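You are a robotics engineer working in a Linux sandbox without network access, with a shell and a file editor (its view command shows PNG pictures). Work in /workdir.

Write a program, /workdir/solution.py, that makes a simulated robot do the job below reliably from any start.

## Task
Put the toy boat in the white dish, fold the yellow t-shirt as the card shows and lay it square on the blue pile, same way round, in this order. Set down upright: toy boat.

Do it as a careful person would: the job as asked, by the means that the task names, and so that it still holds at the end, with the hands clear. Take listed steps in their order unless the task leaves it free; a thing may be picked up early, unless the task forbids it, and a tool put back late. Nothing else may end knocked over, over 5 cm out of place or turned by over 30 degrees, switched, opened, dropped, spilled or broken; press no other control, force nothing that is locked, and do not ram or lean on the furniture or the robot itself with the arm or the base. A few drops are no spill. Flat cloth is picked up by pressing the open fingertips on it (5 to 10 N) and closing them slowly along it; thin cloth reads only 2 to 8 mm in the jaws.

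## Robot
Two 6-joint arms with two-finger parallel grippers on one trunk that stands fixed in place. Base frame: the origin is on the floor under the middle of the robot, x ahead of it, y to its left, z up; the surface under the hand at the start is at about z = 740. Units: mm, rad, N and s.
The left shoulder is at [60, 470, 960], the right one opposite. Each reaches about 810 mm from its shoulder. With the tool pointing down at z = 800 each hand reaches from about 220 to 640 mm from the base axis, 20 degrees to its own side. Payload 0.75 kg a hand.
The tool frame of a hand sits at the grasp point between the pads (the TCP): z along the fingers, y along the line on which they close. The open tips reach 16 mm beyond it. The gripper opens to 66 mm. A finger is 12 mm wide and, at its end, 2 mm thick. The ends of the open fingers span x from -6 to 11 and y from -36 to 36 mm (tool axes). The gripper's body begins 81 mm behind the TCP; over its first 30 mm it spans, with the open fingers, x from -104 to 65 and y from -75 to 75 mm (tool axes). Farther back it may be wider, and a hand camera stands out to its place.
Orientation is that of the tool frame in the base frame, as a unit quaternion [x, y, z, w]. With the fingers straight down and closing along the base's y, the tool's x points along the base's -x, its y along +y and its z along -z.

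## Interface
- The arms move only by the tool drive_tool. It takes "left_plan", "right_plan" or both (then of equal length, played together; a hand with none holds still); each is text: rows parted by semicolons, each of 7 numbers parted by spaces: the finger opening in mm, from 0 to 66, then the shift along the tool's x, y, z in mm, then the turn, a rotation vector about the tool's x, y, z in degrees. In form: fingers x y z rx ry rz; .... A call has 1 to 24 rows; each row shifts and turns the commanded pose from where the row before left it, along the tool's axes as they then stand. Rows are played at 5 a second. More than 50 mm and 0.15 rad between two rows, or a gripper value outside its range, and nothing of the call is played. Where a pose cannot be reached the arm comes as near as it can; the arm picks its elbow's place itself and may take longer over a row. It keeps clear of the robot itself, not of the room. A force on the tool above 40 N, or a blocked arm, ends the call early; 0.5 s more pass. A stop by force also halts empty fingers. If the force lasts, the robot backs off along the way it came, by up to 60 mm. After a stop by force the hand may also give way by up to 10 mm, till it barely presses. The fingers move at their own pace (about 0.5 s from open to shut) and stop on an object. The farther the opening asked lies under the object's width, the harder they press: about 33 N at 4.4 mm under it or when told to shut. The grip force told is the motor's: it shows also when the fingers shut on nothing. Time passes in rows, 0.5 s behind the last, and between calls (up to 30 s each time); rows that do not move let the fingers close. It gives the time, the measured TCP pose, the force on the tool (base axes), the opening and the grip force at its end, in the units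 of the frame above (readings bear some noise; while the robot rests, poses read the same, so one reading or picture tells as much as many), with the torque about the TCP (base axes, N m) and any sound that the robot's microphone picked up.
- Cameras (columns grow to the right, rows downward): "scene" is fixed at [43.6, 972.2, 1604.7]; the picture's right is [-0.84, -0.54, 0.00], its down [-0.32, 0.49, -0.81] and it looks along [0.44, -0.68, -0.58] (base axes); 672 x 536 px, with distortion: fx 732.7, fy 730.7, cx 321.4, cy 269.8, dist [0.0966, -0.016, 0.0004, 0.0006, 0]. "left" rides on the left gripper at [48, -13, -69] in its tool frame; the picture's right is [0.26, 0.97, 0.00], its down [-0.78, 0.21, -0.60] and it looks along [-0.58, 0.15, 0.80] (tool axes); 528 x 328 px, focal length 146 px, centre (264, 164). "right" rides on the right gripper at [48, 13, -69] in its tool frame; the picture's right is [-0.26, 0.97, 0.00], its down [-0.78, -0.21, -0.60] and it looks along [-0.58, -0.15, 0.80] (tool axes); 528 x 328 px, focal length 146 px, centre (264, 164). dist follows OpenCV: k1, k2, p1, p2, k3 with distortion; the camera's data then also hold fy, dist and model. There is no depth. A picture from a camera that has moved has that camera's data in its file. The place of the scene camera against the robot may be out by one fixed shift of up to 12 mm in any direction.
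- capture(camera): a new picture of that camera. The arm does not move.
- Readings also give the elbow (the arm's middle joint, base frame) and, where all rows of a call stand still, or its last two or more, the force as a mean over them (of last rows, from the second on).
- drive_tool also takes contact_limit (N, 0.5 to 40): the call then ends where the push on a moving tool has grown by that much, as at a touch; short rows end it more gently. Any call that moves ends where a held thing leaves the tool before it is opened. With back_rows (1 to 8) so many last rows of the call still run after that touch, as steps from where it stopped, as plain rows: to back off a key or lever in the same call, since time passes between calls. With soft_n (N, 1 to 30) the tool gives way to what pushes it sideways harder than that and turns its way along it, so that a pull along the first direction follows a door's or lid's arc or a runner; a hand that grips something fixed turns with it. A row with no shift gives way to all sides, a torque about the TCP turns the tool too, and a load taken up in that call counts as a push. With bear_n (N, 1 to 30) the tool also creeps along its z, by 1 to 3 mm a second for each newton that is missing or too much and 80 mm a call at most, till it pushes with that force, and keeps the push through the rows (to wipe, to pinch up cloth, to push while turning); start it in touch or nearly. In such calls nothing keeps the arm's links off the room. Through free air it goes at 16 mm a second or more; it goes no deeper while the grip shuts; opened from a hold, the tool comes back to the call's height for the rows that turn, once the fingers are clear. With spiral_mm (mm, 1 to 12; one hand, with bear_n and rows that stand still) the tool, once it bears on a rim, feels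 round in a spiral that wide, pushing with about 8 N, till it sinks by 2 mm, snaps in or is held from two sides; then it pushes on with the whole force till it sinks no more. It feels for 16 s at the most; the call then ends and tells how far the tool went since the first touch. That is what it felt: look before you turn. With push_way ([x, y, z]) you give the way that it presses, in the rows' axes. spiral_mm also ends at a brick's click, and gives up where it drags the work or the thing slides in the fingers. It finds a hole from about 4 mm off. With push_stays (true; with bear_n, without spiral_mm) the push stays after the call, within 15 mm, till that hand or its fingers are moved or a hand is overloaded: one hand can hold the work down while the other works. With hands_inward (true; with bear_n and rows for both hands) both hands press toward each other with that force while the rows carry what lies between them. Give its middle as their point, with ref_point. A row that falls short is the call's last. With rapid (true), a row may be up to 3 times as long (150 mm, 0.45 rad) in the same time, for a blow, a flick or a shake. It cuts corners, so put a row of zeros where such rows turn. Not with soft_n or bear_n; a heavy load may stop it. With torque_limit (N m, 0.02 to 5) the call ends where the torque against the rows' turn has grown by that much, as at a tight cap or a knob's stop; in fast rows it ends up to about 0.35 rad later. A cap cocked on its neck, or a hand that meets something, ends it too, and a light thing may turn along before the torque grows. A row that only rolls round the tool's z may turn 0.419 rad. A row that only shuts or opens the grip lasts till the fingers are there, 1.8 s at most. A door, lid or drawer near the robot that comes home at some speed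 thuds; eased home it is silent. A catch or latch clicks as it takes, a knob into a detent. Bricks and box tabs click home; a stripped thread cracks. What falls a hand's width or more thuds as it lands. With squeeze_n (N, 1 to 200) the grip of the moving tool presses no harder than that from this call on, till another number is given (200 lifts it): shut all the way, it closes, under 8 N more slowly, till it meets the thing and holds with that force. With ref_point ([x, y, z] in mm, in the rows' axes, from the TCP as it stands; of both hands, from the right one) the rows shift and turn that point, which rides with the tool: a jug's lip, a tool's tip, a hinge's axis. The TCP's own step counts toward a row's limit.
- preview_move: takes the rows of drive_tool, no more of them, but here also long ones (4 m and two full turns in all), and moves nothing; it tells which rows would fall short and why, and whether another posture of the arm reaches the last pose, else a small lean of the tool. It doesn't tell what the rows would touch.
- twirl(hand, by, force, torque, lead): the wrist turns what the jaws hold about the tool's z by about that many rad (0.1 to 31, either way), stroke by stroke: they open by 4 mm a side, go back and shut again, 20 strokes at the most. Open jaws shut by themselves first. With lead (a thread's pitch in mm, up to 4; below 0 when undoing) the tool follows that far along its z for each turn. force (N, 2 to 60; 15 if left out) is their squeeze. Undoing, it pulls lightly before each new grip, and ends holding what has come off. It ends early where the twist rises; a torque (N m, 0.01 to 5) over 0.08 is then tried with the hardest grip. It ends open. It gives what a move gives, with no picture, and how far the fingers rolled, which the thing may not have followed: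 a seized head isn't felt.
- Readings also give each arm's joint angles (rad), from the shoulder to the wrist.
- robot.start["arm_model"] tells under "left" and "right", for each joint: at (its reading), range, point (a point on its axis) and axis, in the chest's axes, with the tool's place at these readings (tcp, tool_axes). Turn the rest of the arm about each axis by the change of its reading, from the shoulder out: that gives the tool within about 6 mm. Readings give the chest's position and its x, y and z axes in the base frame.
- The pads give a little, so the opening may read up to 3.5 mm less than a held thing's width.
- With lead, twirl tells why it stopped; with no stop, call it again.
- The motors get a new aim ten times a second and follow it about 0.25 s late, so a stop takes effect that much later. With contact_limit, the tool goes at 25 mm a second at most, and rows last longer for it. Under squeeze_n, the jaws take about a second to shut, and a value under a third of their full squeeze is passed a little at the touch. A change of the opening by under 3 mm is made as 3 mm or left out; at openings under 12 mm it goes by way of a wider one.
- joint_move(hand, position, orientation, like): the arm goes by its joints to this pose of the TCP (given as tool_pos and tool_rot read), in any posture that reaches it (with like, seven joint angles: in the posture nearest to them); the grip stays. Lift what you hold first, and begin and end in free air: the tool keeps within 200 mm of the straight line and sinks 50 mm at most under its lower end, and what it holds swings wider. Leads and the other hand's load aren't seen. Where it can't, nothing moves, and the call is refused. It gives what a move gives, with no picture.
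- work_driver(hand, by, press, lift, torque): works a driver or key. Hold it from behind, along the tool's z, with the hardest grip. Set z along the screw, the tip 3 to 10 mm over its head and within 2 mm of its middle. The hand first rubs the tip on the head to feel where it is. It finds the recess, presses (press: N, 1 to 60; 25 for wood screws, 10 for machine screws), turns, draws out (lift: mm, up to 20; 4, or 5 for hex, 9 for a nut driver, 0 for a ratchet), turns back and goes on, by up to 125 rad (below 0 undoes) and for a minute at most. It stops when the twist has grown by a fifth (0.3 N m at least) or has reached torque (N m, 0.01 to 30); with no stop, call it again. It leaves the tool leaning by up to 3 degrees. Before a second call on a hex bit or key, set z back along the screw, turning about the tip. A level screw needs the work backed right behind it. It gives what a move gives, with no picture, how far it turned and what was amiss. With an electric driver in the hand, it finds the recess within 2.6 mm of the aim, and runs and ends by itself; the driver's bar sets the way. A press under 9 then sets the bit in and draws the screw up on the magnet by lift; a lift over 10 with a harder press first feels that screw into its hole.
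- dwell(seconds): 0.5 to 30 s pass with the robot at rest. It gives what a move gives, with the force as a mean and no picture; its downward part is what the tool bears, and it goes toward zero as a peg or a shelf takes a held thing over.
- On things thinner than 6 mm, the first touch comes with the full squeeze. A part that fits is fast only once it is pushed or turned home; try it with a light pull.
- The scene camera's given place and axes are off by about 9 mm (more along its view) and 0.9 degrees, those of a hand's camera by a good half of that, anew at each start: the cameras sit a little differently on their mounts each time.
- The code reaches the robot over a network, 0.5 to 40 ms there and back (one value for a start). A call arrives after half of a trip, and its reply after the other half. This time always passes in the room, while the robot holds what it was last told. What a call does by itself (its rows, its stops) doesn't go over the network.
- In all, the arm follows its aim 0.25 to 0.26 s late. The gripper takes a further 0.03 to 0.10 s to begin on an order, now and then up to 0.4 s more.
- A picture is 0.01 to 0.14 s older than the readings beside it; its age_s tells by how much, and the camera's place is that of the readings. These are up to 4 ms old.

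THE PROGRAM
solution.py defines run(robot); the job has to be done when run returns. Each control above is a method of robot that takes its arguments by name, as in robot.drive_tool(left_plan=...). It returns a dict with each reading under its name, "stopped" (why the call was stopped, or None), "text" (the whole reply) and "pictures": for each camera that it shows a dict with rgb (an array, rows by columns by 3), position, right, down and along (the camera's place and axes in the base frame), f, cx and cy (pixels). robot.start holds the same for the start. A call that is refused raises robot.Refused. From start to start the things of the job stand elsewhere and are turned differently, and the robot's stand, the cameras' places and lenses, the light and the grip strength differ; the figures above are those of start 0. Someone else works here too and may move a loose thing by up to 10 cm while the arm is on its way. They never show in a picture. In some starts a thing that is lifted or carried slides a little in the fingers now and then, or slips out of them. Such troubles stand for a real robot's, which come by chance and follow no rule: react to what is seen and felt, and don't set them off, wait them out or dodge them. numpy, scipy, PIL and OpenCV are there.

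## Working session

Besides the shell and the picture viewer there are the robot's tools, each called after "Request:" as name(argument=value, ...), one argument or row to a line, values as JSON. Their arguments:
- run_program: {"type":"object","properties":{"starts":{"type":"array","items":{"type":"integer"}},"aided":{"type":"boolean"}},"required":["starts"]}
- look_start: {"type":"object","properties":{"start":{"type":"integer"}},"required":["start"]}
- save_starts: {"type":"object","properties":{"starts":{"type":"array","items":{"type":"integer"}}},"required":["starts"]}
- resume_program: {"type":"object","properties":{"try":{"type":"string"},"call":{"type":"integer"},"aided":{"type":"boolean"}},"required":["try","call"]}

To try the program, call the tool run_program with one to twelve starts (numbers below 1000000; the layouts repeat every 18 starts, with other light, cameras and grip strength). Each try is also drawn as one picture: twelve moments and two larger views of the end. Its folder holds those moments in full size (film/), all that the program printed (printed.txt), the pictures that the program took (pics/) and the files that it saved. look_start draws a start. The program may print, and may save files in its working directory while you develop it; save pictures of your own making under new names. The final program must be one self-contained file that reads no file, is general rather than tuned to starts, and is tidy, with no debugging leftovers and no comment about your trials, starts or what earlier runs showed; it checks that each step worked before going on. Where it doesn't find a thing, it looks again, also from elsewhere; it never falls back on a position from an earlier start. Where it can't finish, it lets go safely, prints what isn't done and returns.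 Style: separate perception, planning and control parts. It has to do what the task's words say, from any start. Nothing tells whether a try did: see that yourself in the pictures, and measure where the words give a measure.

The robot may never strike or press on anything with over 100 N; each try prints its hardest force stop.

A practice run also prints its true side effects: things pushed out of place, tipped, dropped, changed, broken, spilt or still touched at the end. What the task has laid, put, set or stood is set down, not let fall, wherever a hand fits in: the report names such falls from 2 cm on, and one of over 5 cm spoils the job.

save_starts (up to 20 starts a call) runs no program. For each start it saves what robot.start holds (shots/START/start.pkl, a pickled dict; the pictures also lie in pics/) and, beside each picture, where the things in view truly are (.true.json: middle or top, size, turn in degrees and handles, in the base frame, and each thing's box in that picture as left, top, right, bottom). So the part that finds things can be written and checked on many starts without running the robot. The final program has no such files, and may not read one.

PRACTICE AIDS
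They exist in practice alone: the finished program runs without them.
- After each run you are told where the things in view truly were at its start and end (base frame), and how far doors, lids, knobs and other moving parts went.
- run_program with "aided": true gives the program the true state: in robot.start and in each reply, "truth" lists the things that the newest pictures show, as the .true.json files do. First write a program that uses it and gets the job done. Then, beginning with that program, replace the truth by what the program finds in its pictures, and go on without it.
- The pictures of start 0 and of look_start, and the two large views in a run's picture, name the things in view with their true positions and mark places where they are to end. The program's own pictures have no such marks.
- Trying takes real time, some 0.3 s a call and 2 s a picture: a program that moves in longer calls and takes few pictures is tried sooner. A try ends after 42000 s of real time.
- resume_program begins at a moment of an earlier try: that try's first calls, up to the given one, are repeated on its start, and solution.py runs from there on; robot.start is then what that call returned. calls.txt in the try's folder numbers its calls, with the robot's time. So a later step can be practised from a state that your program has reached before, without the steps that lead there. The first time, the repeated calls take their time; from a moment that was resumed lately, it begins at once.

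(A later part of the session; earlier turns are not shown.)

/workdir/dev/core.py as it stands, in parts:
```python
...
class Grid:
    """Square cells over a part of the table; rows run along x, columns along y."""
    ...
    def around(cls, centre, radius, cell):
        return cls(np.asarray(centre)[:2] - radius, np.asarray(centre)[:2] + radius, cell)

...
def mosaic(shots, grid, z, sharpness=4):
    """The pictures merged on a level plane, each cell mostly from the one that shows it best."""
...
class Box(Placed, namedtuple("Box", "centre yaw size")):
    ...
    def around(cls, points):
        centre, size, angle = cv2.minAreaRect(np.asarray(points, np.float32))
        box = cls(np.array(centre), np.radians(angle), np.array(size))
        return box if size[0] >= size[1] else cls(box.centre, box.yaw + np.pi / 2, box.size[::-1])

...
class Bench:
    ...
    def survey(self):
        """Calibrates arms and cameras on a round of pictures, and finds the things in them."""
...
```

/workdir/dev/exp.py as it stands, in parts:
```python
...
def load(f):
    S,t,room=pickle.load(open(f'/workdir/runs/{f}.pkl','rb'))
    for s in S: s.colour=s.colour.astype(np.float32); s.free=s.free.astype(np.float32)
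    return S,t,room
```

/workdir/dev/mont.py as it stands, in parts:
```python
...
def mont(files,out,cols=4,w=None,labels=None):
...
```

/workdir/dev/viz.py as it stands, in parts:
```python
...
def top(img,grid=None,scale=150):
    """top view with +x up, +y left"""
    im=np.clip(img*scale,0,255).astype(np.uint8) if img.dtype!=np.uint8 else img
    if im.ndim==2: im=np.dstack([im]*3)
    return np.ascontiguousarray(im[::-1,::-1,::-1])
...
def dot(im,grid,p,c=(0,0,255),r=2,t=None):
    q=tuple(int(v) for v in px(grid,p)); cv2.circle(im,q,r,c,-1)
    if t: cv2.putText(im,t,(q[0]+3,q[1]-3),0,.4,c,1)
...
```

```bash
cd /workdir; cat dev/exp.py dev/fold1.py dev/harness.py dev/o.sh dev/mm.py dev/build.py; ls runs runs/016_start6
```

```text
import sys; sys.path.insert(0,'/workdir/dev')
from harness import *
from core import *
from viz import *
import traceback
WORK=Grid((120,-460),(720,480),1.25)
def overview(B,R,tag,c=-140,z=745):
    S=[]
    for x in (250,490):
        S+=B.look({'left':np.array([x,c+150,z]),'right':np.array([x,c-150,z])},400,0.0)
    save(B,R,tag,S,z); return S
def save(B,R,tag,S,z=745):
    m,q=mosaic(S,WORK,z); im=top(m,scale=170); axes(im,WORK); t=R.truth.get('yellow t-shirt')
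    if t:
        for i,p in enumerate(t['own_corners']): dot(im,WORK,p,t=str(i))
        dot(im,WORK,t['neck'],t='n')
    cv2.imwrite(f'm_{tag}.png',im)
    slim=[]
    for s in S:
        import copy; s=copy.copy(s); s.colour=s.colour.astype(np.float16); s.free=s.free.astype(np.float16); slim.append(s)
    pickle.dump((slim,t,B.room),open(f's_{tag}.pkl','wb'))
    R.say(tag,{k:v for k,v in (t or {}).items() if k not in('box','name','corners')})
def scene(R,tag):
    p=R.capture(camera='scene')['pictures']['scene']; cv2.imwrite(f'v_{tag}.png',np.asarray(p['rgb'])[...,::-1])
def prefix(robot,boat=True):
    R=Spy(robot); B=Bench(R); S=B.survey(); pickle.dump(B.dump+(R.truth,),open('survey.pkl','wb')); R.say('surveyed')
    pickle.dump((B.eyes.errors,B.eyes.free,B.eyes.tint,B.room),open('bench.pkl','wb'))
    if boat:
        try: BoatJob(B,S).run()
        except Exception: traceback.print_exc(file=sys.stdout)
        R.say('boat done',R.truth.get('toy boat'))
    return R,B,S
def keys(R):
    t=R.truth['yellow t-shirt']; return np.array(t['own_corners']),np.array(t['neck']),np.array(t['centre'])

def resumed(robot,src):
    R=Spy(robot); R.start=R.dwell(seconds=0.5); B=Bench(R)
    E,free,tint,B.room=pickle.load(open(f'/workdir/runs/{src}/bench.pkl','rb')); pickle.dump((E,free,tint,B.room),open('bench.pkl','wb'))
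    B.arms.set_offsets({h:E[h][:6] for h in HANDS}); ey=Eyes.__new__(Eyes); ey.arms,ey.errors,ey.free,ey.tint=B.arms,E,free,tint; B.eyes=ey
    R.capture(camera='left'); R.capture(camera='right')
    return R,B,ClothHands(B)
def two(x,y,s,z): return {'left':np.array([x,y+s/2,z],float),'right':np.array([x,y-s/2,z],float)}
def arc(C,ends,height,step=22,n=6,zend=752):
    t=C.tips(); L=[]
    for a in np.linspace(0,np.pi,n+1)[1:]:
        L.append(C.leg({h:at_height(t[h][:2]+(ends[h][:2]-t[h][:2])*(1-np.cos(a))/2,745+(zend-745)*min(1,2*a/np.pi)+(height[h] if isinstance(height,dict) else height)*np.sin(a)) for h in ends},step))
    return L
def near(B,R,tag,p=(400,-150),hand='right'):
    S=B.look({hand:np.array([p[0]-110,p[1],745.])},400,0.0)+B.look({hand:np.array([p[0]+110,p[1],745.])},400,0.0); save(B,R,tag,S); return S
def ymask(S,grid=WORK,z=748):
    m,q=mosaic(S,grid,z); return ndimage.binary_fill_holes(largest(grid.closed(grid.opened(is_yellow(m)&(q>0),3),4)))
def one(B,R,tag,p,d=330,hand='right',z=748):
    S=B.look({hand:at_height(p,745.)},d,0.0); save(B,R,tag,S,z); return S
V=lambda *a: np.array(a,float)
RUN=int(os.getcwd().split('/')[-1].split('_')[0]) if '_start' in os.getcwd() else 0
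def show(R,tag,cl,S,B,marks=(),lines=()):
    G=Grid((120,-520),(720,420),1.5); m,q=mosaic(S,G,cl.z if hasattr(cl,'z') else 750); im=top(m,scale=170); axes(im,G); t=R.truth.get('yellow t-shirt')
    if t:
        for i,p in enumerate(t['own_corners']): dot(im,G,p,t=str(i))
        dot(im,G,t['neck'],t='n')
    for p in marks: dot(im,G,p,(255,0,0),3)
    for L in lines:
        for p in L: dot(im,G,p,(0,150,0),1)
    cv2.imwrite(f'm_{tag}.png',im); import copy; slim=[]
    for s in S:
        s=copy.copy(s); s.colour=s.colour.astype(np.float16); s.free=s.free.astype(np.float16); slim.append(s)
    pickle.dump((slim,t,B.room),open(f's_{tag}.pkl','wb'))
    R.say(tag,*[(t or {}).get(k) for k in('own_corners','neck','top_z')])
def load(f):
    S,t,room=pickle.load(open(f'/workdir/runs/{f}.pkl','rb'))
    for s in S: s.colour=s.colour.astype(np.float32); s.free=s.free.astype(np.float32)
    return S,t,room
from exp import *
HALF=91.
class Fold:
    def __init__(s,R,B,C,F): s.R,s.B,s.C,s.A,s.F=R,B,C,B.arms,F
    def W(s,u,v,z=None):
        p=s.F.world(V(u,v)); return p if z is None else at_height(p,z)
    def D(s,u,v): return at_height(turned(V(u,v),s.F.yaw),0)
    def look(s,tag,outline=None,us=(70,320),z=750):
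        S=[]
        for u in us: S+=s.B.look({'right':s.W(u,0,745.)},400,s.F.yaw)
        s.cl=Cloth(S,s.B.room,z); s.cl.z=z
        if outline is not None: s.F=s.cl.fit(outline,s.F)
        s.uv=s.F.local(s.cl.points); rows=[(u,s.uv[np.abs(s.uv[:,0]-u)<4,1]) for u in range(40,440,40)]
        s.R.say('frame',s.F.centre,np.degrees(s.F.yaw).round(1),' '.join('%d:%d/%d'%(u,v.max(),v.min()) for u,v in rows if len(v)),'len',s.uv[np.abs(s.uv[:,1])<60,0].max().round())
        show(s.R,tag,s.cl,S,s.B,lines=[s.F.world(traced([(0,v),(432,v)])) for v in(-HALF,HALF)]+([s.F.world(outline)] if outline is not None else []))
    def lay(s,grasps,drag,slope=1.0):
        C,A=s.C,s.A; C.pinch(grasps); t=C.tips(); w=norm(t['left']-t['right'])/2+3; mid=(t['left']+t['right'])/2
        T=lambda u,z:{'left':s.W(u,w,z),'right':s.W(u,-w,z)}
        A.move(C.leg({h:t[h]+V(-30,0,50) for h in t},25),C.leg(T(150,1100),40,{'left':s.F.yaw-0.9,'right':s.F.yaw+0.3}),C.leg(T(10-drag,1205),36),C.leg(T(-10-drag,1190),12))
        s.R.say('hang',A.tip('left'),A.tip('right'))
        A.move(C.leg(T(-5-drag,1170),20),C.leg(T(365-drag,780),36),C.leg(T(390,765),25),C.leg(T(415,747),20))
        C.release(opening=24,away={'left':s.D(8,8),'right':s.D(8,-8)})
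    def sleeve(s,k,u=120):
        v=k*s.uv[np.abs(s.uv[:,0]-u)<8,1]; return V(u,k*(v.max()-12))
    def corner(s,k):
        return s.F.local(s.cl.farthest(s.D(1,k)[:2],band=26))
    def flap(s,moves,shift=None):
        C=s.C; s.R.say('flap',moves)
        ok=C.pinch({h:(s.W(*a),s.F.yaw+np.pi/2) for h,(a,b,_) in moves.items()})
        if shift is not None:
            t=C.tips(); s.A.move(C.leg({h:t[h]+V(*shift,20) for h in t},14)); s.F=s.F._replace(centre=s.F.centre+shift)
        s.A.move(*arc(C,{h:s.W(*b) for h,(a,b,_) in moves.items()},{h:m[2] for h,m in moves.items()},zend=753))
        C.release(opening=24,away={h:s.D(0,10*np.sign(b[1]-a[1])) for h,(a,b,_) in moves.items()})
    def right(s):
        left=np.vstack([COLLAR,SHOULDER_SEAM,SIDE_SEAM,HEM[HEM[:,1]>-60]])
        a=s.corner(-1); s.flap({'right':(a,V(a[0]-15,-2*HALF-a[1]-12),42)}); s.look('r1',left)
        a=s.sleeve(-1); s.flap({'right':(a,V(a[0]-8,-2*HALF-a[1]-20),0.72*(-a[1]-HALF))}); s.look('r2',left)
    def left(s):
        a,b=s.sleeve(1),s.corner(1); shift=V(0,0)
        while norm(s.W(65,75)+shift-SHOULDER['left'][:2])>700: shift[1]+=5
        s.R.say('shift',shift)
        s.flap({'right':(a,V(a[0],2*HALF-a[1]+16),0.72*(a[1]-HALF)),'left':(b,V(b[0],2*HALF-b[1]+10),42)},shift)
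        s.look('l',STRIP)
    def hem(s,peak=150,end=(55,790)):
        C,A=s.C,s.A; a,b=s.corner(1),s.corner(-1); s.R.say('hem',a,b)
        C.pinch({'left':(s.W(*a),s.F.yaw),'right':(s.W(*b),s.F.yaw+np.pi/2)},opening=40)
        w=(a[1]-b[1])/2; T=lambda u,z:{'left':s.W(u,w,z),'right':s.W(u,-w,z)}; u0=(a[0]+b[0])/2; u1=end[0]
        A.move(C.leg(T(u0-15,770),15),C.leg(T(u0-150,740+peak),25),C.leg(T(u1+130,740+peak),25)); scene(s.R,'mid')
        A.move(C.leg(T(u1+15,end[1]+15),25),C.leg(T(*end),12))
        C.release(opening=24,away={'left':s.D(-8,0),'right':s.D(-8,0)})
        s.look('h',us=(70,),z=760); scene(s.R,'h')
STRIP=np.vstack([COLLAR,HEM[np.abs(HEM[:,1])<60]]+[traced([(60,v),(400,v)],20) for v in(-HALF,HALF)])
class Move(Fold):
    def box(s,tag,z=762,hand='right',p=None,yaw=None):
        p=s.W(60,0,745.) if p is None else at_height(p,z)
        S=s.B.look({hand:p},400,s.F.yaw if yaw is None else yaw); s.cl=Cloth(S,s.B.room,z); s.cl.z=z
        b=Box.around(CLOTH.xy[CLOTH.opened(CLOTH.closed(CLOTH.opened(s.cl.yellow,3)&(norm(CLOTH.xy-p[:2])<260),40),40)])
        k=int(np.round(wrap(s.F.yaw-b.yaw)/(np.pi/2))); b=Box(b.centre,wrap(b.yaw+k*np.pi/2),b.size[::-1] if k%2 else b.size)
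        s.F=Frame(b.world(V(-b.size[0]/2,0)),b.yaw); s.b=b; s.R.say('box',b)
        show(s.R,tag,s.cl,S,s.B,lines=[traced(np.vstack([q.corners(),q.corners()[:1]])) for q in(b,s.B.room.pile)])
    def drag(s,shift):
        C=s.C; p=s.b.world(V(s.b.size[0]/2-14,0)); C.pinch({'right':(p,s.b.yaw)},opening=50)
        t=C.tips()['right']; s.A.move(C.leg({'right':t+V(0,0,10)},10),C.leg({'right':t+V(*shift,10)},16)); C.release(opening=36)
        s.F=s.F._replace(centre=s.F.centre+shift*0.7)
    def flip(s,start=20):
        C,A,b,P=s.C,s.A,s.b,s.B.room.pile; h='left'; L=b.size[0]+5
        p=b.world(V(b.size[0]/2-14,0)); C.pinch({h:(p,b.yaw)},opening=50); R0=A.goal[h].R; R1=rot_z(P.yaw-b.yaw)@R0; top=782
        at=lambda xy,z,R:{h:tip_pose(at_height(xy,z),R)}; G=lambda u:P.world(V(u,0)); end=-b.size[0]/2+14+6
        A.move(Leg(at(b.world(V(b.size[0]/2-25,0)),790,R0),step=17),Leg(at(b.world(V(0,0)),740+L,R0),step=25),Leg(at(b.world(V(-30,0)),top+L+35,R0),step=20))
        scene(s.R,'up')
        A.move(Leg(at(G(end+L+start),top+L+35,R1),step=30),Leg(rows=2)); scene(s.R,'over')
        A.move(Leg(at(G(end+L+start-8),top+L-5,R1),step=14),Leg(at(G(end+L*0.55),top+L*0.72,R1),step=20),Leg(at(G(end+25),top+55,R1),step=20),Leg(at(G(end),top+14,R1),step=14))
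        s.R.say('laid',A.tip(h),A.opening[h]); scene(s.R,'laid')
        C.release(opening=50,away={h:at_height(direction(P.yaw)*-12,0)})
        s.F=Frame(P.centre,P.yaw); s.box('pile',800,'left',P.centre-V(45,0),P.yaw); s.B.travel({h:parked(h) if 0 else moved(parked(h),V(0,-300,150))}); scene(s.R,'end')

    def pair(s,mid,yaw,w,z,lean=0.35):
        out={}
        for h,k in(('left',1),('right',-1)):
            tip=at_height(mid+k*w*left_of(direction(yaw)),z); y=yaw-k*np.pi/2
            for l in np.arange(lean,1.0,0.02):
                q=tip_pose(tip,tool_axes(y,l))
                if reachable(h,q): break
            else: q=tip_pose(tip,tool_axes(y,lean))
            out[h]=q
        return out
    def flip2(s,off=0,start=25):
        C,A,b,P=s.C,s.A,s.b,s.B.room.pile; L=b.size[0]+5; w=b.size[1]/2-16; top=782
        U=lambda u:b.world(V(u,0)); e=b.size[0]/2-14
        C.pinch(s.pair(U(e),b.yaw,w,740),opening=50); w+=5
        G=lambda u:P.world(V(u,-off)); end=-b.size[0]/2+14+6
        A.move(Leg(s.pair(U(e-10),b.yaw,w,790),step=17),Leg(s.pair(U(0),b.yaw,w,740+L-20),step=25),Leg(s.pair(U(-30),b.yaw,w,top+L+30),step=20))
        scene(s.R,'up')
        A.move(Leg(s.pair(G(end+L+start),P.yaw,w,top+L+30),step=30),Leg(rows=2)); scene(s.R,'over')
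        A.move(Leg(s.pair(G(end+L+start-8),P.yaw,w,top+L-10),step=14),Leg(s.pair(G(end+L*0.55),P.yaw,w,top+L*0.66),step=20),Leg(s.pair(G(end+25),P.yaw,w,top+50),step=20),Leg(s.pair(G(end),P.yaw,w,top+14),step=14))
        s.R.say('laid',A.tip('left'),A.tip('right'),A.opening)
        C.release(opening=50,away={h:at_height(direction(P.yaw)*-6,0) for h in HANDS})
        s.F=Frame(P.centre,P.yaw); s.box('pile',795,'left',G(-45),P.yaw); scene(s.R,'flipped')
    def slide(s):
        C,b,P=s.C,s.b,s.B.room.pile; d=P.centre+V(6,0)-b.centre
        C.pinch({'left':(b.world(V(0,b.size[1]/2-18)),b.yaw+np.pi/2)},opening=50,z=784)
        t=C.tips()['left']; s.A.move(C.leg({'left':t+V(0,0,12)},10),C.leg({'left':t+V(*d,12)},14)); C.release(opening=44)
        s.box('slid',795,'left',P.centre-V(45,0),P.yaw); s.B.travel({'left':moved(parked('left'),V(0,-300,150))}); scene(s.R,'end')
import os,sys,time,pickle,json
os.environ['OMP_NUM_THREADS']=os.environ['OPENBLAS_NUM_THREADS']='1'
import numpy as np, cv2
cv2.setNumThreads(1)
np.set_printoptions(precision=1,suppress=True,linewidth=220)
class Spy:
    def __init__(s,robot):
        s._r=robot; s.start=robot.start; s.Refused=robot.Refused; s.n=0; s.t0=time.time(); s.t=robot.start.get('time_s',0)
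        s.truth={}; s._truth(robot.start); s.f=open('calls.log','w',buffering=1); s.limit=1e9
        sys.stdout=open('out.txt','w',buffering=1)
        s.no=int(os.getcwd().split('start')[-1].split('_')[0])
    def _truth(s,r):
        seen=set()
        for t in r.get('truth',[]):
            k=t['name']+('_top' if 'top' in t else '')
            if k=='folded blue t-shirt' and t['centre'][2]<760: continue
            s.truth[k]=t
    def __getattr__(s,name):
        f=getattr(s._r,name)
        def g(**kw):
            if time.time()-s.t0>s.limit: raise SystemExit
            r=f(**kw); s.n+=1; s._truth(r); s.t=r.get('time_s',s.t); s.last=r
            s.f.write(json.dumps(dict(n=s.n,name=name,real=round(time.time()-s.t0,1),kw=kw,r={k:v for k,v in r.items() if k not in('pictures','text','truth')},shirt=s.truth.get('yellow t-shirt') if name=='capture' else None))+'\n')
            if r.get('stopped'): s.say('STOPPED',r['stopped'])
            return r
        return g
    def say(s,*a): print(f'[{s.n} t={s.t} r={time.time()-s.t0:.0f}]',*a)
#!/bin/bash
for d in "$@"; do echo "== $d"; sed 's/array//g; s/np.float64//g; s/[()]//g; s/  */ /g' /workdir/runs/$d/out.txt | cut -c1-${W:-230} | grep -v "${X:-^boat\|^grip\|^down}"; done
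import sys,cv2,glob,os
sys.path.insert(0,'/workdir/dev')
from mont import mont
cols,w,x0=int(sys.argv[1]),int(sys.argv[2]),int(sys.argv[3]); fs=[];ims=[]
for a in sys.argv[4:]:
    for f in sorted(glob.glob('/workdir/runs/'+a),key=lambda f:(os.path.dirname(f),os.path.getmtime(f))):
        im=cv2.imread(f); n=os.path.basename(f)
        im=im[:,x0:] if n.startswith('m_') else im[100:480,250:672] if n.startswith('v_') else im
        ims.append(im); fs.append(f.split('runs/')[1].replace('start','s').replace('.png',''))
mont(ims,'/tmp/m.png',cols,w,fs)
import glob,re,sys
src=''.join(open(f).read() for f in sorted(glob.glob('/workdir/dev/src/p*.py')))
open('/workdir/dev/core.py','w').write(src)
final=''.join(l for l in src.splitlines(True) if '#DBG' not in l).rstrip()+'\n'
open('/workdir/dev/final.py','w').write(final)
runs:
002_start0
003_start0
003_start1
003_start2
003_start3
004_start1
004_start13
004_start2
004_start3
005_start0
005_start1
005_start10
005_start11
005_start2
005_start3
005_start4
005_start5
005_start6
005_start7
005_start8
005_start9
006_start0
006_start1
006_start12
006_start13
006_start14
006_start15
006_start16
006_start17
006_start2
006_start3
006_start5
006_start6
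007_start6
008_start6
009_start6
010_start6
011_start6
012_start6
013_start6
014_start6
015_start6
016_start6
017_start6
018_start6
019_start6

runs/016_start6:
bench.pkl
calls.log
calls.txt
film
film.png
m_h.png
m_l.png
m_lay.png
m_r1.png
m_r2.png
out.txt
pics
printed.txt
s_h.pkl
s_l.pkl
s_lay.pkl
s_r1.pkl
s_r2.pkl
solution.py
v_h.png
v_mid.png
```

```bash
cd /workdir; python3 dev/mm.py 3 520 0 '016_start6/m_*.png' '016_start6/v_h.png'; cat runs/016_start6/solution.py; cat shots/6/*scene*.true.json 2>/dev/null | head -80; ls shots/6 shots/6/*; cat dev/mont.py dev/viz.py
```

```text
import sys; sys.path.insert(0,'/workdir/dev')
from fold1 import *
def run(robot):
    R,B,C=resumed(robot,'006_start6')
    f=Fold(R,B,C,Frame(V(273,-309),np.radians(42)))
    try:
        f.look('lay',FLAT_OUTLINE,z=745)
        f.right(); f.left(); f.hem()
    except Exception: traceback.print_exc(file=sys.stdout)
shots/6/start.pkl

shots/6:
pics
start.pkl

shots/6/pics:
000_left.json
000_left.png
000_left.true.json
000_right.json
000_right.png
000_right.true.json
000_scene.json
000_scene.png
000_scene.true.json
import sys,glob,cv2,numpy as np,os
def mont(files,out,cols=4,w=None,labels=None):
    ims=[cv2.imread(f) if isinstance(f,str) else f for f in files]
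    w=w or max(i.shape[1] for i in ims)
    ims=[cv2.resize(i,(w,int(i.shape[0]*w/i.shape[1])),interpolation=cv2.INTER_AREA if w<i.shape[1] else cv2.INTER_CUBIC) for i in ims]
    rows=[]
    for r in range(0,len(ims),cols):
        row=ims[r:r+cols]; h=max(i.shape[0] for i in row); W=np.zeros((h,w*cols,3),np.uint8)
        for k,i in enumerate(row):
            W[:i.shape[0],k*w:(k+1)*w]=i
            f=files[r+k]; t=labels[r+k] if labels else (os.path.basename(f)[:-4] if isinstance(f,str) else '')
            cv2.putText(W,t,(k*w+3,14),0,.5,(0,0,0),3); cv2.putText(W,t,(k*w+3,14),0,.5,(0,255,0),1)
        rows.append(W)
    cv2.imwrite(out,np.vstack(rows))
if __name__=='__main__':
    cols,w=int(sys.argv[1]),int(sys.argv[2])
    mont(sys.argv[3:],'/tmp/m.png',cols,w or None)
from core import *
def top(img,grid=None,scale=150):
    """top view with +x up, +y left"""
    im=np.clip(img*scale,0,255).astype(np.uint8) if img.dtype!=np.uint8 else img
    if im.ndim==2: im=np.dstack([im]*3)
    return np.ascontiguousarray(im[::-1,::-1,::-1])
def px(grid,p):
    i=(np.asarray(p,float)[...,:2]-grid.low)/grid.cell
    return np.round(np.stack([grid.shape[1]-1-i[...,1],grid.shape[0]-1-i[...,0]],-1)).astype(np.int32)
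def poly(im,grid,pts,c=(0,255,0),closed=True): cv2.polylines(im,[px(grid,pts)],closed,c,1,cv2.LINE_AA)
def dot(im,grid,p,c=(0,0,255),r=2,t=None):
    q=tuple(int(v) for v in px(grid,p)); cv2.circle(im,q,r,c,-1)
    if t: cv2.putText(im,t,(q[0]+3,q[1]-3),0,.4,c,1)
def box(t): return np.array(t['centre'][:2])+turned(np.array([[1,1],[1,-1],[-1,-1],[-1,1]])*np.array(t['size'][:2])/2,np.radians(t['yaw']))
def axes(im,grid,step=100):
    hi=grid.xy[-1,-1]
    for x in np.arange(np.ceil(grid.low[0]/step)*step,hi[0],step):
        for y in np.arange(np.ceil(grid.low[1]/step)*step,hi[1],step): dot(im,grid,(x,y),(255,255,255) if y else (0,0,0),1)
```

View /workdir/start0/pics/000_scene.png

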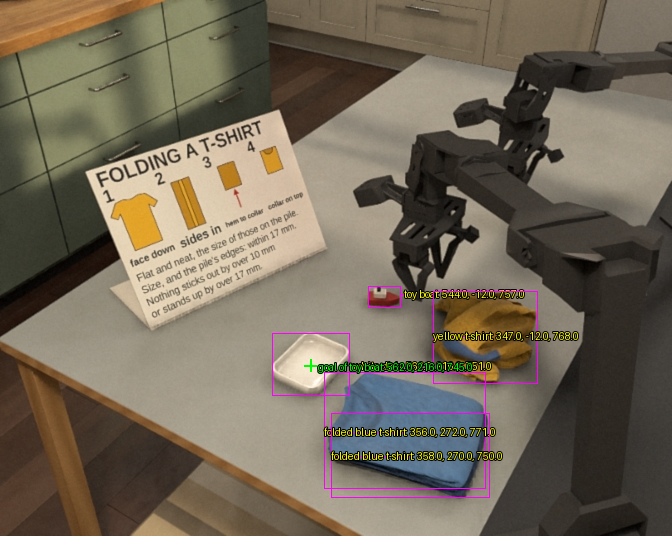

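View /tmp/m.png

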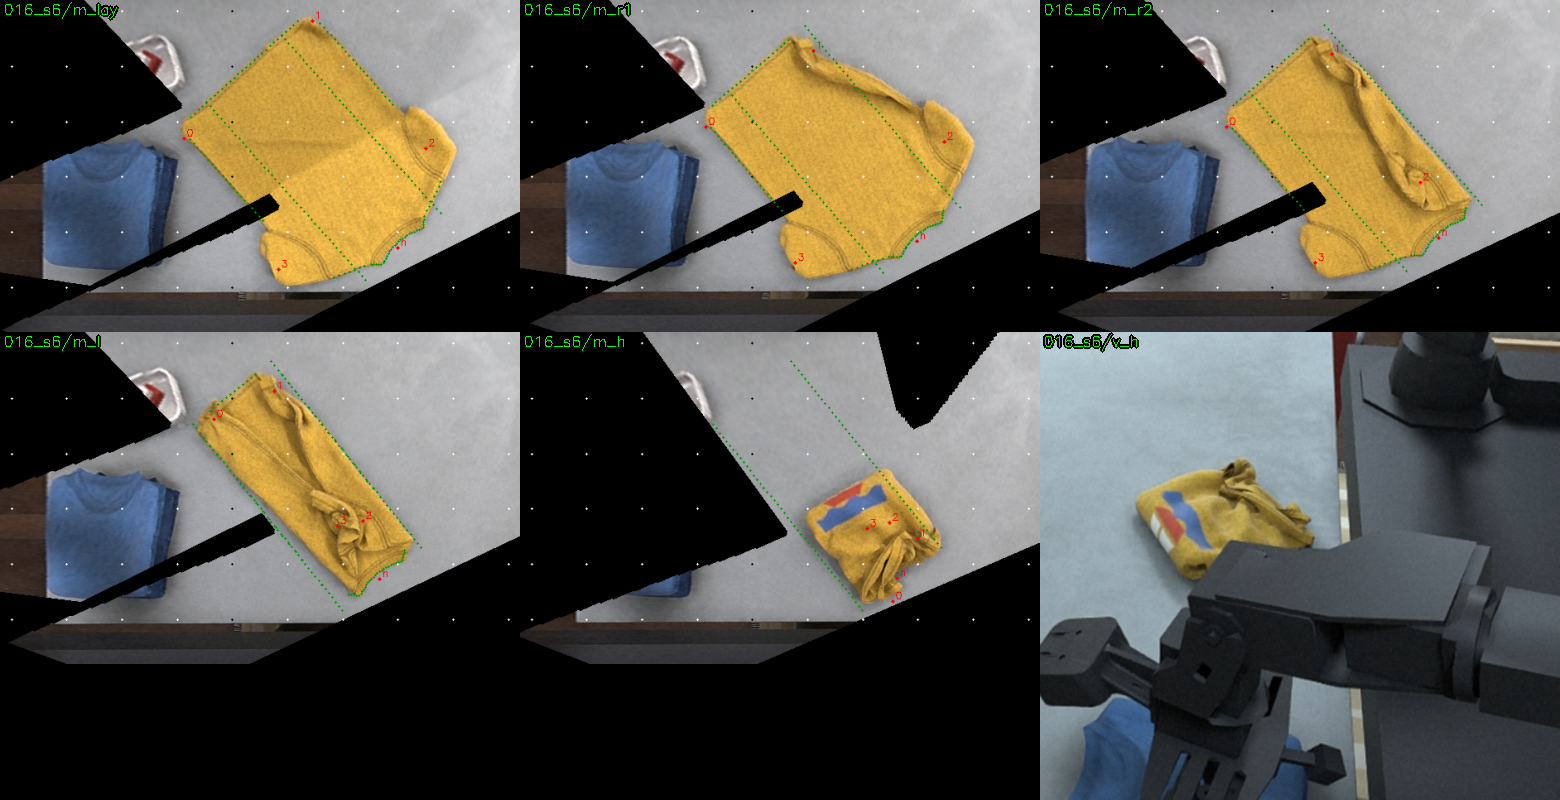

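```bash
cd /workdir; ls runs/00[5678]_start6 runs/010_start6 runs/006_start0| grep -v "pkl\|calls\|printed" | tr '\n' ' '; echo; sed -n 1,200p runs/006_start6/solution.py; cat runs/007_start6/solution.py runs/008_start6/solution.py runs/010_start6/solution.py
```

```text
runs/005_start6: film film.png out.txt pics solution.py  runs/006_start0: film film.png m_lay.png out.txt pics solution.py v_hang.png v_laid.png  runs/006_start6: film film.png m_lay.png out.txt pics solution.py v_hang.png v_laid.png  runs/007_start6: film film.png m_lay.png out.txt pics solution.py v_hang.png  runs/008_start6: film film.png m_a.png m_b.png m_c.png out.txt pics solution.py  runs/010_start6: film film.png m_lay.png out.txt pics solution.py 
import sys; sys.path.insert(0,'/workdir/dev')
from exp import *
def run(robot):
    R,B,S=prefix(robot); A=B.arms; C=ClothHands(B); k=R.no
    try:
        K,neck,mid=keys(R)
        sl=sorted(K[2:],key=lambda p:-p[1]); g={}
        for h,p in zip(HANDS,sl):
            d=unit((mid-p)[:2]); g[h]=(p[:2]+d*10,heading(d))
        R.say('grasp',g)
        C.pinch(g,hover=70)
        c=-150
        def two(x,s,z,y=c): return {'left':np.array([x,y+s/2,z],float),'right':np.array([x,y-s/2,z],float)}
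        t=C.tips(); m=(t['left']+t['right'])/2
        up={h:t[h]+UP*80 for h in HANDS}
        C.carry((up,25),(two(430,300,1000,m[1]/2-40),30,{'left':0.,'right':0.}),(two(450,360,1230,-100),30))
        for s in (380,400,420,440,460,480,500):
            C.carry((two(450,s,1230,-100),20))
            sep=norm(A.tip('left')-A.tip('right'))
            R.say('s',s,round(sep),A.force['left'],A.force['right'],A.opening)
            if s>=(420,450,480)[k%3]: break
        scene(R,'hang')
        s=min(s,440)
        if k//3%2:
            C.carry(*[(two(450+d,s,1230+e,-100),80) for d,e in ((50,30),(-50,-40),(50,30),(-50,-40),(0,0))])
            R.dwell(seconds=1.0); scene(R,'shaken')
        v=(25,35,35,70)[k//3%4]
        C.carry((two(620,s,1200),35),(two(630,s,1190),5),(two(230,s,765),v))
        scene(R,'laid')
        C.release()
        overview(B,R,'lay')
    except Exception: traceback.print_exc(file=sys.stdout)
import sys; sys.path.insert(0,'/workdir/dev')
from exp import *
def run(robot):
    R,B,C=resumed(robot,'006_start6'); A=B.arms
    try:
        K,neck,mid=keys(R)
        C.pinch({'left':(K[0,:2]+[-5,-8],np.radians(45)),'right':(K[1,:2]+[-5,8],np.radians(-45))})
        t=C.tips(); s=norm(t['left']-t['right']); R.say('s',s)
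        A.move(C.leg(two(440,-130,s,800),25),C.leg(two(330,-120,s+5,1100),36,{'left':-0.5,'right':0.5}),C.leg(two(230,-120,s+10,1215),36),C.leg(two(175,-120,s+10,1200),20))
        R.say('hang',norm(A.tip('left')-A.tip('right')),A.opening,A.force); scene(R,'hang')
        A.move(C.leg(two(175,-120,s+5,1175),20),C.leg(two(565,-120,s+5,775),34),C.leg(two(605,-120,s+5,750),20))
        R.say('laid',A.tip('left'),A.tip('right'))
        C.release(away={'left':np.array([5,15,0]),'right':np.array([5,-15,0])})
        overview(B,R,'lay',-120)
    except Exception: traceback.print_exc(file=sys.stdout)
import sys; sys.path.insert(0,'/workdir/dev')
from exp import *
def run(robot):
    R,B,C=resumed(robot,'006_start6'); A=B.arms; Y=np.pi/2; V=lambda *a: np.array(a,float)
    try:
        C.pinch({'right':(V(322,-355),Y)}); A.move(*arc(C,{'right':V(322,-93)},90,zend=756),Leg()); C.release(away={'right':V(0,12,0)})
        near(B,R,'a')
        C.pinch({'right':(V(612,-268),Y)}); A.move(*arc(C,{'right':V(610,-150)},45,zend=752),Leg()); C.release(away={'right':V(0,12,0)})
        near(B,R,'b')
        C.pinch({'left':(V(305,68),Y),'right':(V(578,20),Y)}); A.move(*arc(C,{'left':V(308,-160),'right':V(580,-88)},{'left':85,'right':42},zend=756),Leg()); C.release(away={h:V(0,-12,0) for h in HANDS})
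        overview(B,R,'c',-120)
    except Exception: traceback.print_exc(file=sys.stdout)
import sys; sys.path.insert(0,'/workdir/dev')
from exp import *
def run(robot):
    R,B,C=resumed(robot,'006_start6'); A=B.arms; Y=np.pi/2; V=lambda *a: np.array(a,float)
    try:
        C.pinch({'left':(V(607,20),np.radians(45)),'right':(V(620,-262),np.radians(-45))})
        t=C.tips(); s=norm(t['left']-t['right'])+6; th=np.radians(18); a=direction(th); l=left_of(a); hem=V(620,-152)
        def T(u,z): return {'left':at_height(hem+a*u+l*s/2,z),'right':at_height(hem+a*u-l*s/2,z)}
        A.move(C.leg(two(580,-125,s,800),25),C.leg(T(-260,1100),40,{'left':-0.6,'right':0.6}),C.leg(T(-400,1205),36),C.leg(T(-425,1190),12))
        R.say('hang',A.tip('left'),A.tip('right'))
        A.move(C.leg(T(-420,1170),20),C.leg(T(-50,780),36),C.leg(T(-14,747),20))
        R.say('laid',A.tip('left'),A.tip('right'))
        C.release(opening=24,away={'left':at_height(a*8+l*8,0),'right':at_height(a*8-l*8,0)})
        overview(B,R,'lay',-170)
    except Exception: traceback.print_exc(file=sys.stdout)
```

```bash
cd /workdir; python3 dev/mm.py 4 420 0 '006_start*/m_lay.png' '007_start6/m_lay.png' '008_start6/m_*.png'; cp /tmp/m.png /tmp/m1.png;  python3 dev/mm.py 6 280 0 '006_start*/v_hang.png'; python3 - <<'E'
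import json
print(json.dumps([t for t in json.load(open('/workdir/shots/6/pics/000_scene.true.json'))] if isinstance(json.load(open('/workdir/shots/6/pics/000_scene.true.json')),list) else json.load(open('/workdir/shots/6/pics/000_scene.true.json')))[:2500])
E
```

```text
{"time_s": 0.0, "things": [{"name": "toy boat", "centre": [507.0, -210.0, 757.0], "size": [60.0, 28.0, 35.0], "yaw": 146.0, "tilt": 0, "foot_top_z": [740.0, 775.0], "box": [282, 234, 312, 262]}, {"name": "white dish", "top": [580.0, 152.0, 745.0], "size": [108.0, 84.0], "yaw": -73.0}, {"name": "yellow t-shirt", "centre": [397.0, -60.0, 768.0], "corners": [[498.0, -136.0, 747.0], [427.0, 35.0, 778.0], [329.0, 39.0, 753.0], [354.0, -163.0, 751.0]], "top_z": 813.0, "own_corners": [[341.0, -26.0, 742.0], [346.0, -118.0, 742.0], [369.0, -152.0, 741.0], [376.0, 31.0, 741.0]], "lies_open": 0.2, "neck": [489.0, -105.0, 742.0], "box": [286, 263, 418, 381]}, {"name": "folded blue t-shirt", "centre": [350.0, 206.0, 771.0], "size": [189.0, 229.0, 21.0], "yaw": -94.0, "tilt": 0, "foot_top_z": [761.0, 782.0], "box": [262, 397, 464, 549]}, {"name": "folded blue t-shirt", "centre": [348.0, 194.0, 750.0], "size": [189.0, 229.0, 21.0], "yaw": -96.0, "tilt": 0, "foot_top_z": [738.0, 762.0], "box": [280, 439, 469, 550]}]}
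```

View /tmp/m1.png

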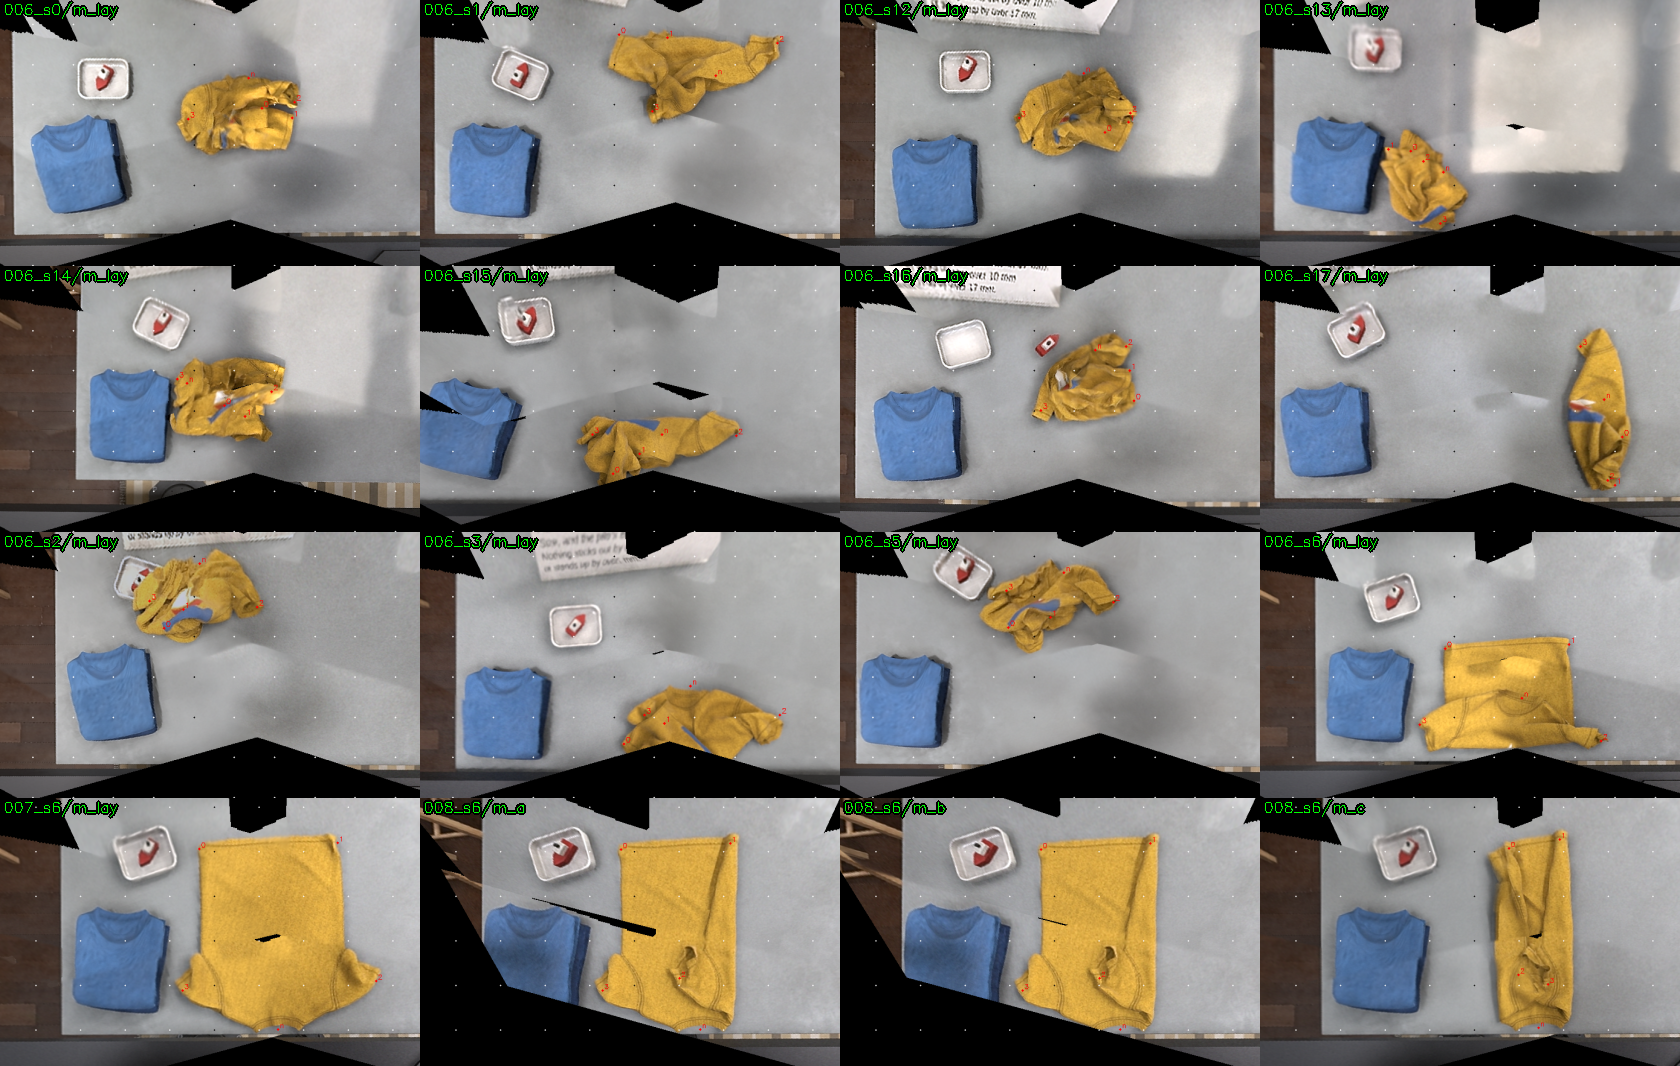

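View /tmp/m.png

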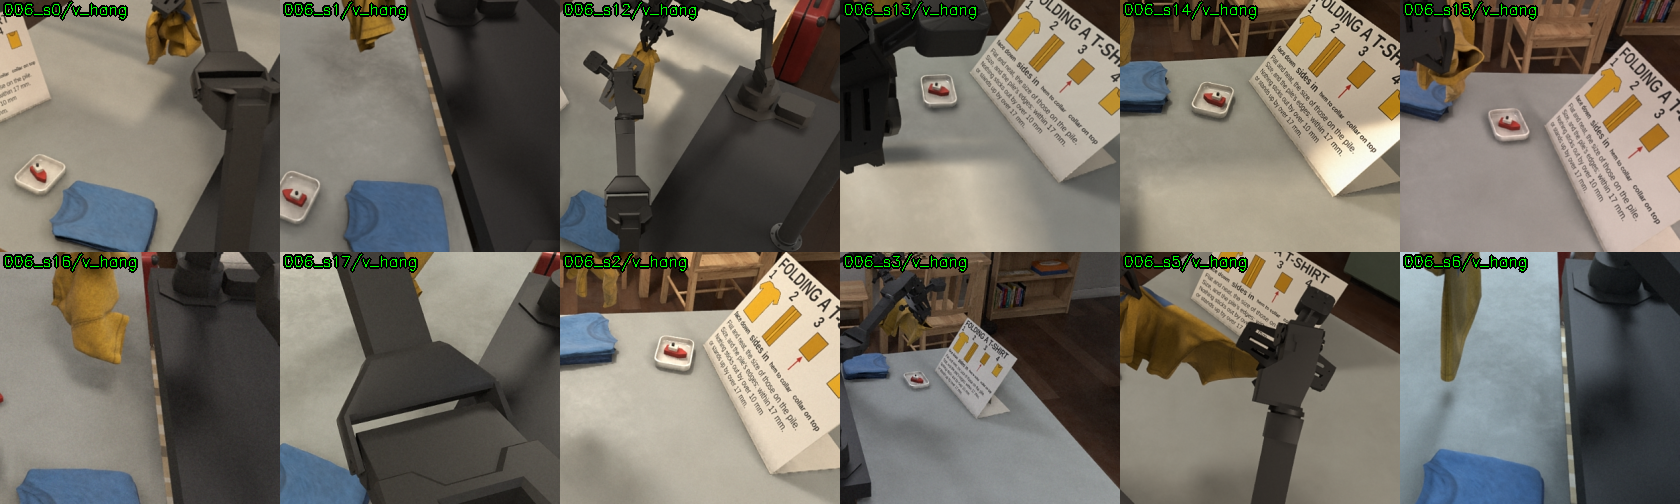

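```bash
cd /workdir/dev; ls ../runs/006_start0/*.pkl ../runs/005_start0/*.pkl; cat > t5.py <<'E'
from exp import *
import glob
from mont import mont
ims=[];L=[]
for n in (0,1,2,3,5,6,12,13,14,15,16,17):
    shots,E,pts,truth=pickle.load(open(f'/workdir/runs/006_start{n}/survey.pkl','rb'))
    t=truth['yellow t-shirt']; G=Grid.around(t['centre'],170,0.85)
    m,q=mosaic(shots,G,757); im=top(m,scale=190)
    for i,p in enumerate(t['own_corners']): dot(im,G,p,t=str(i))
    dot(im,G,t['neck'],t='n'); ims.append(im); L.append(f"{n} {t['centre'][:2]}")
mont(ims,'/tmp/m.png',4,400,L)
E
python3 t5.py
```

```text
../runs/005_start0/survey.pkl
../runs/006_start0/bench.pkl
../runs/006_start0/s_lay.pkl
../runs/006_start0/survey.pkl
```

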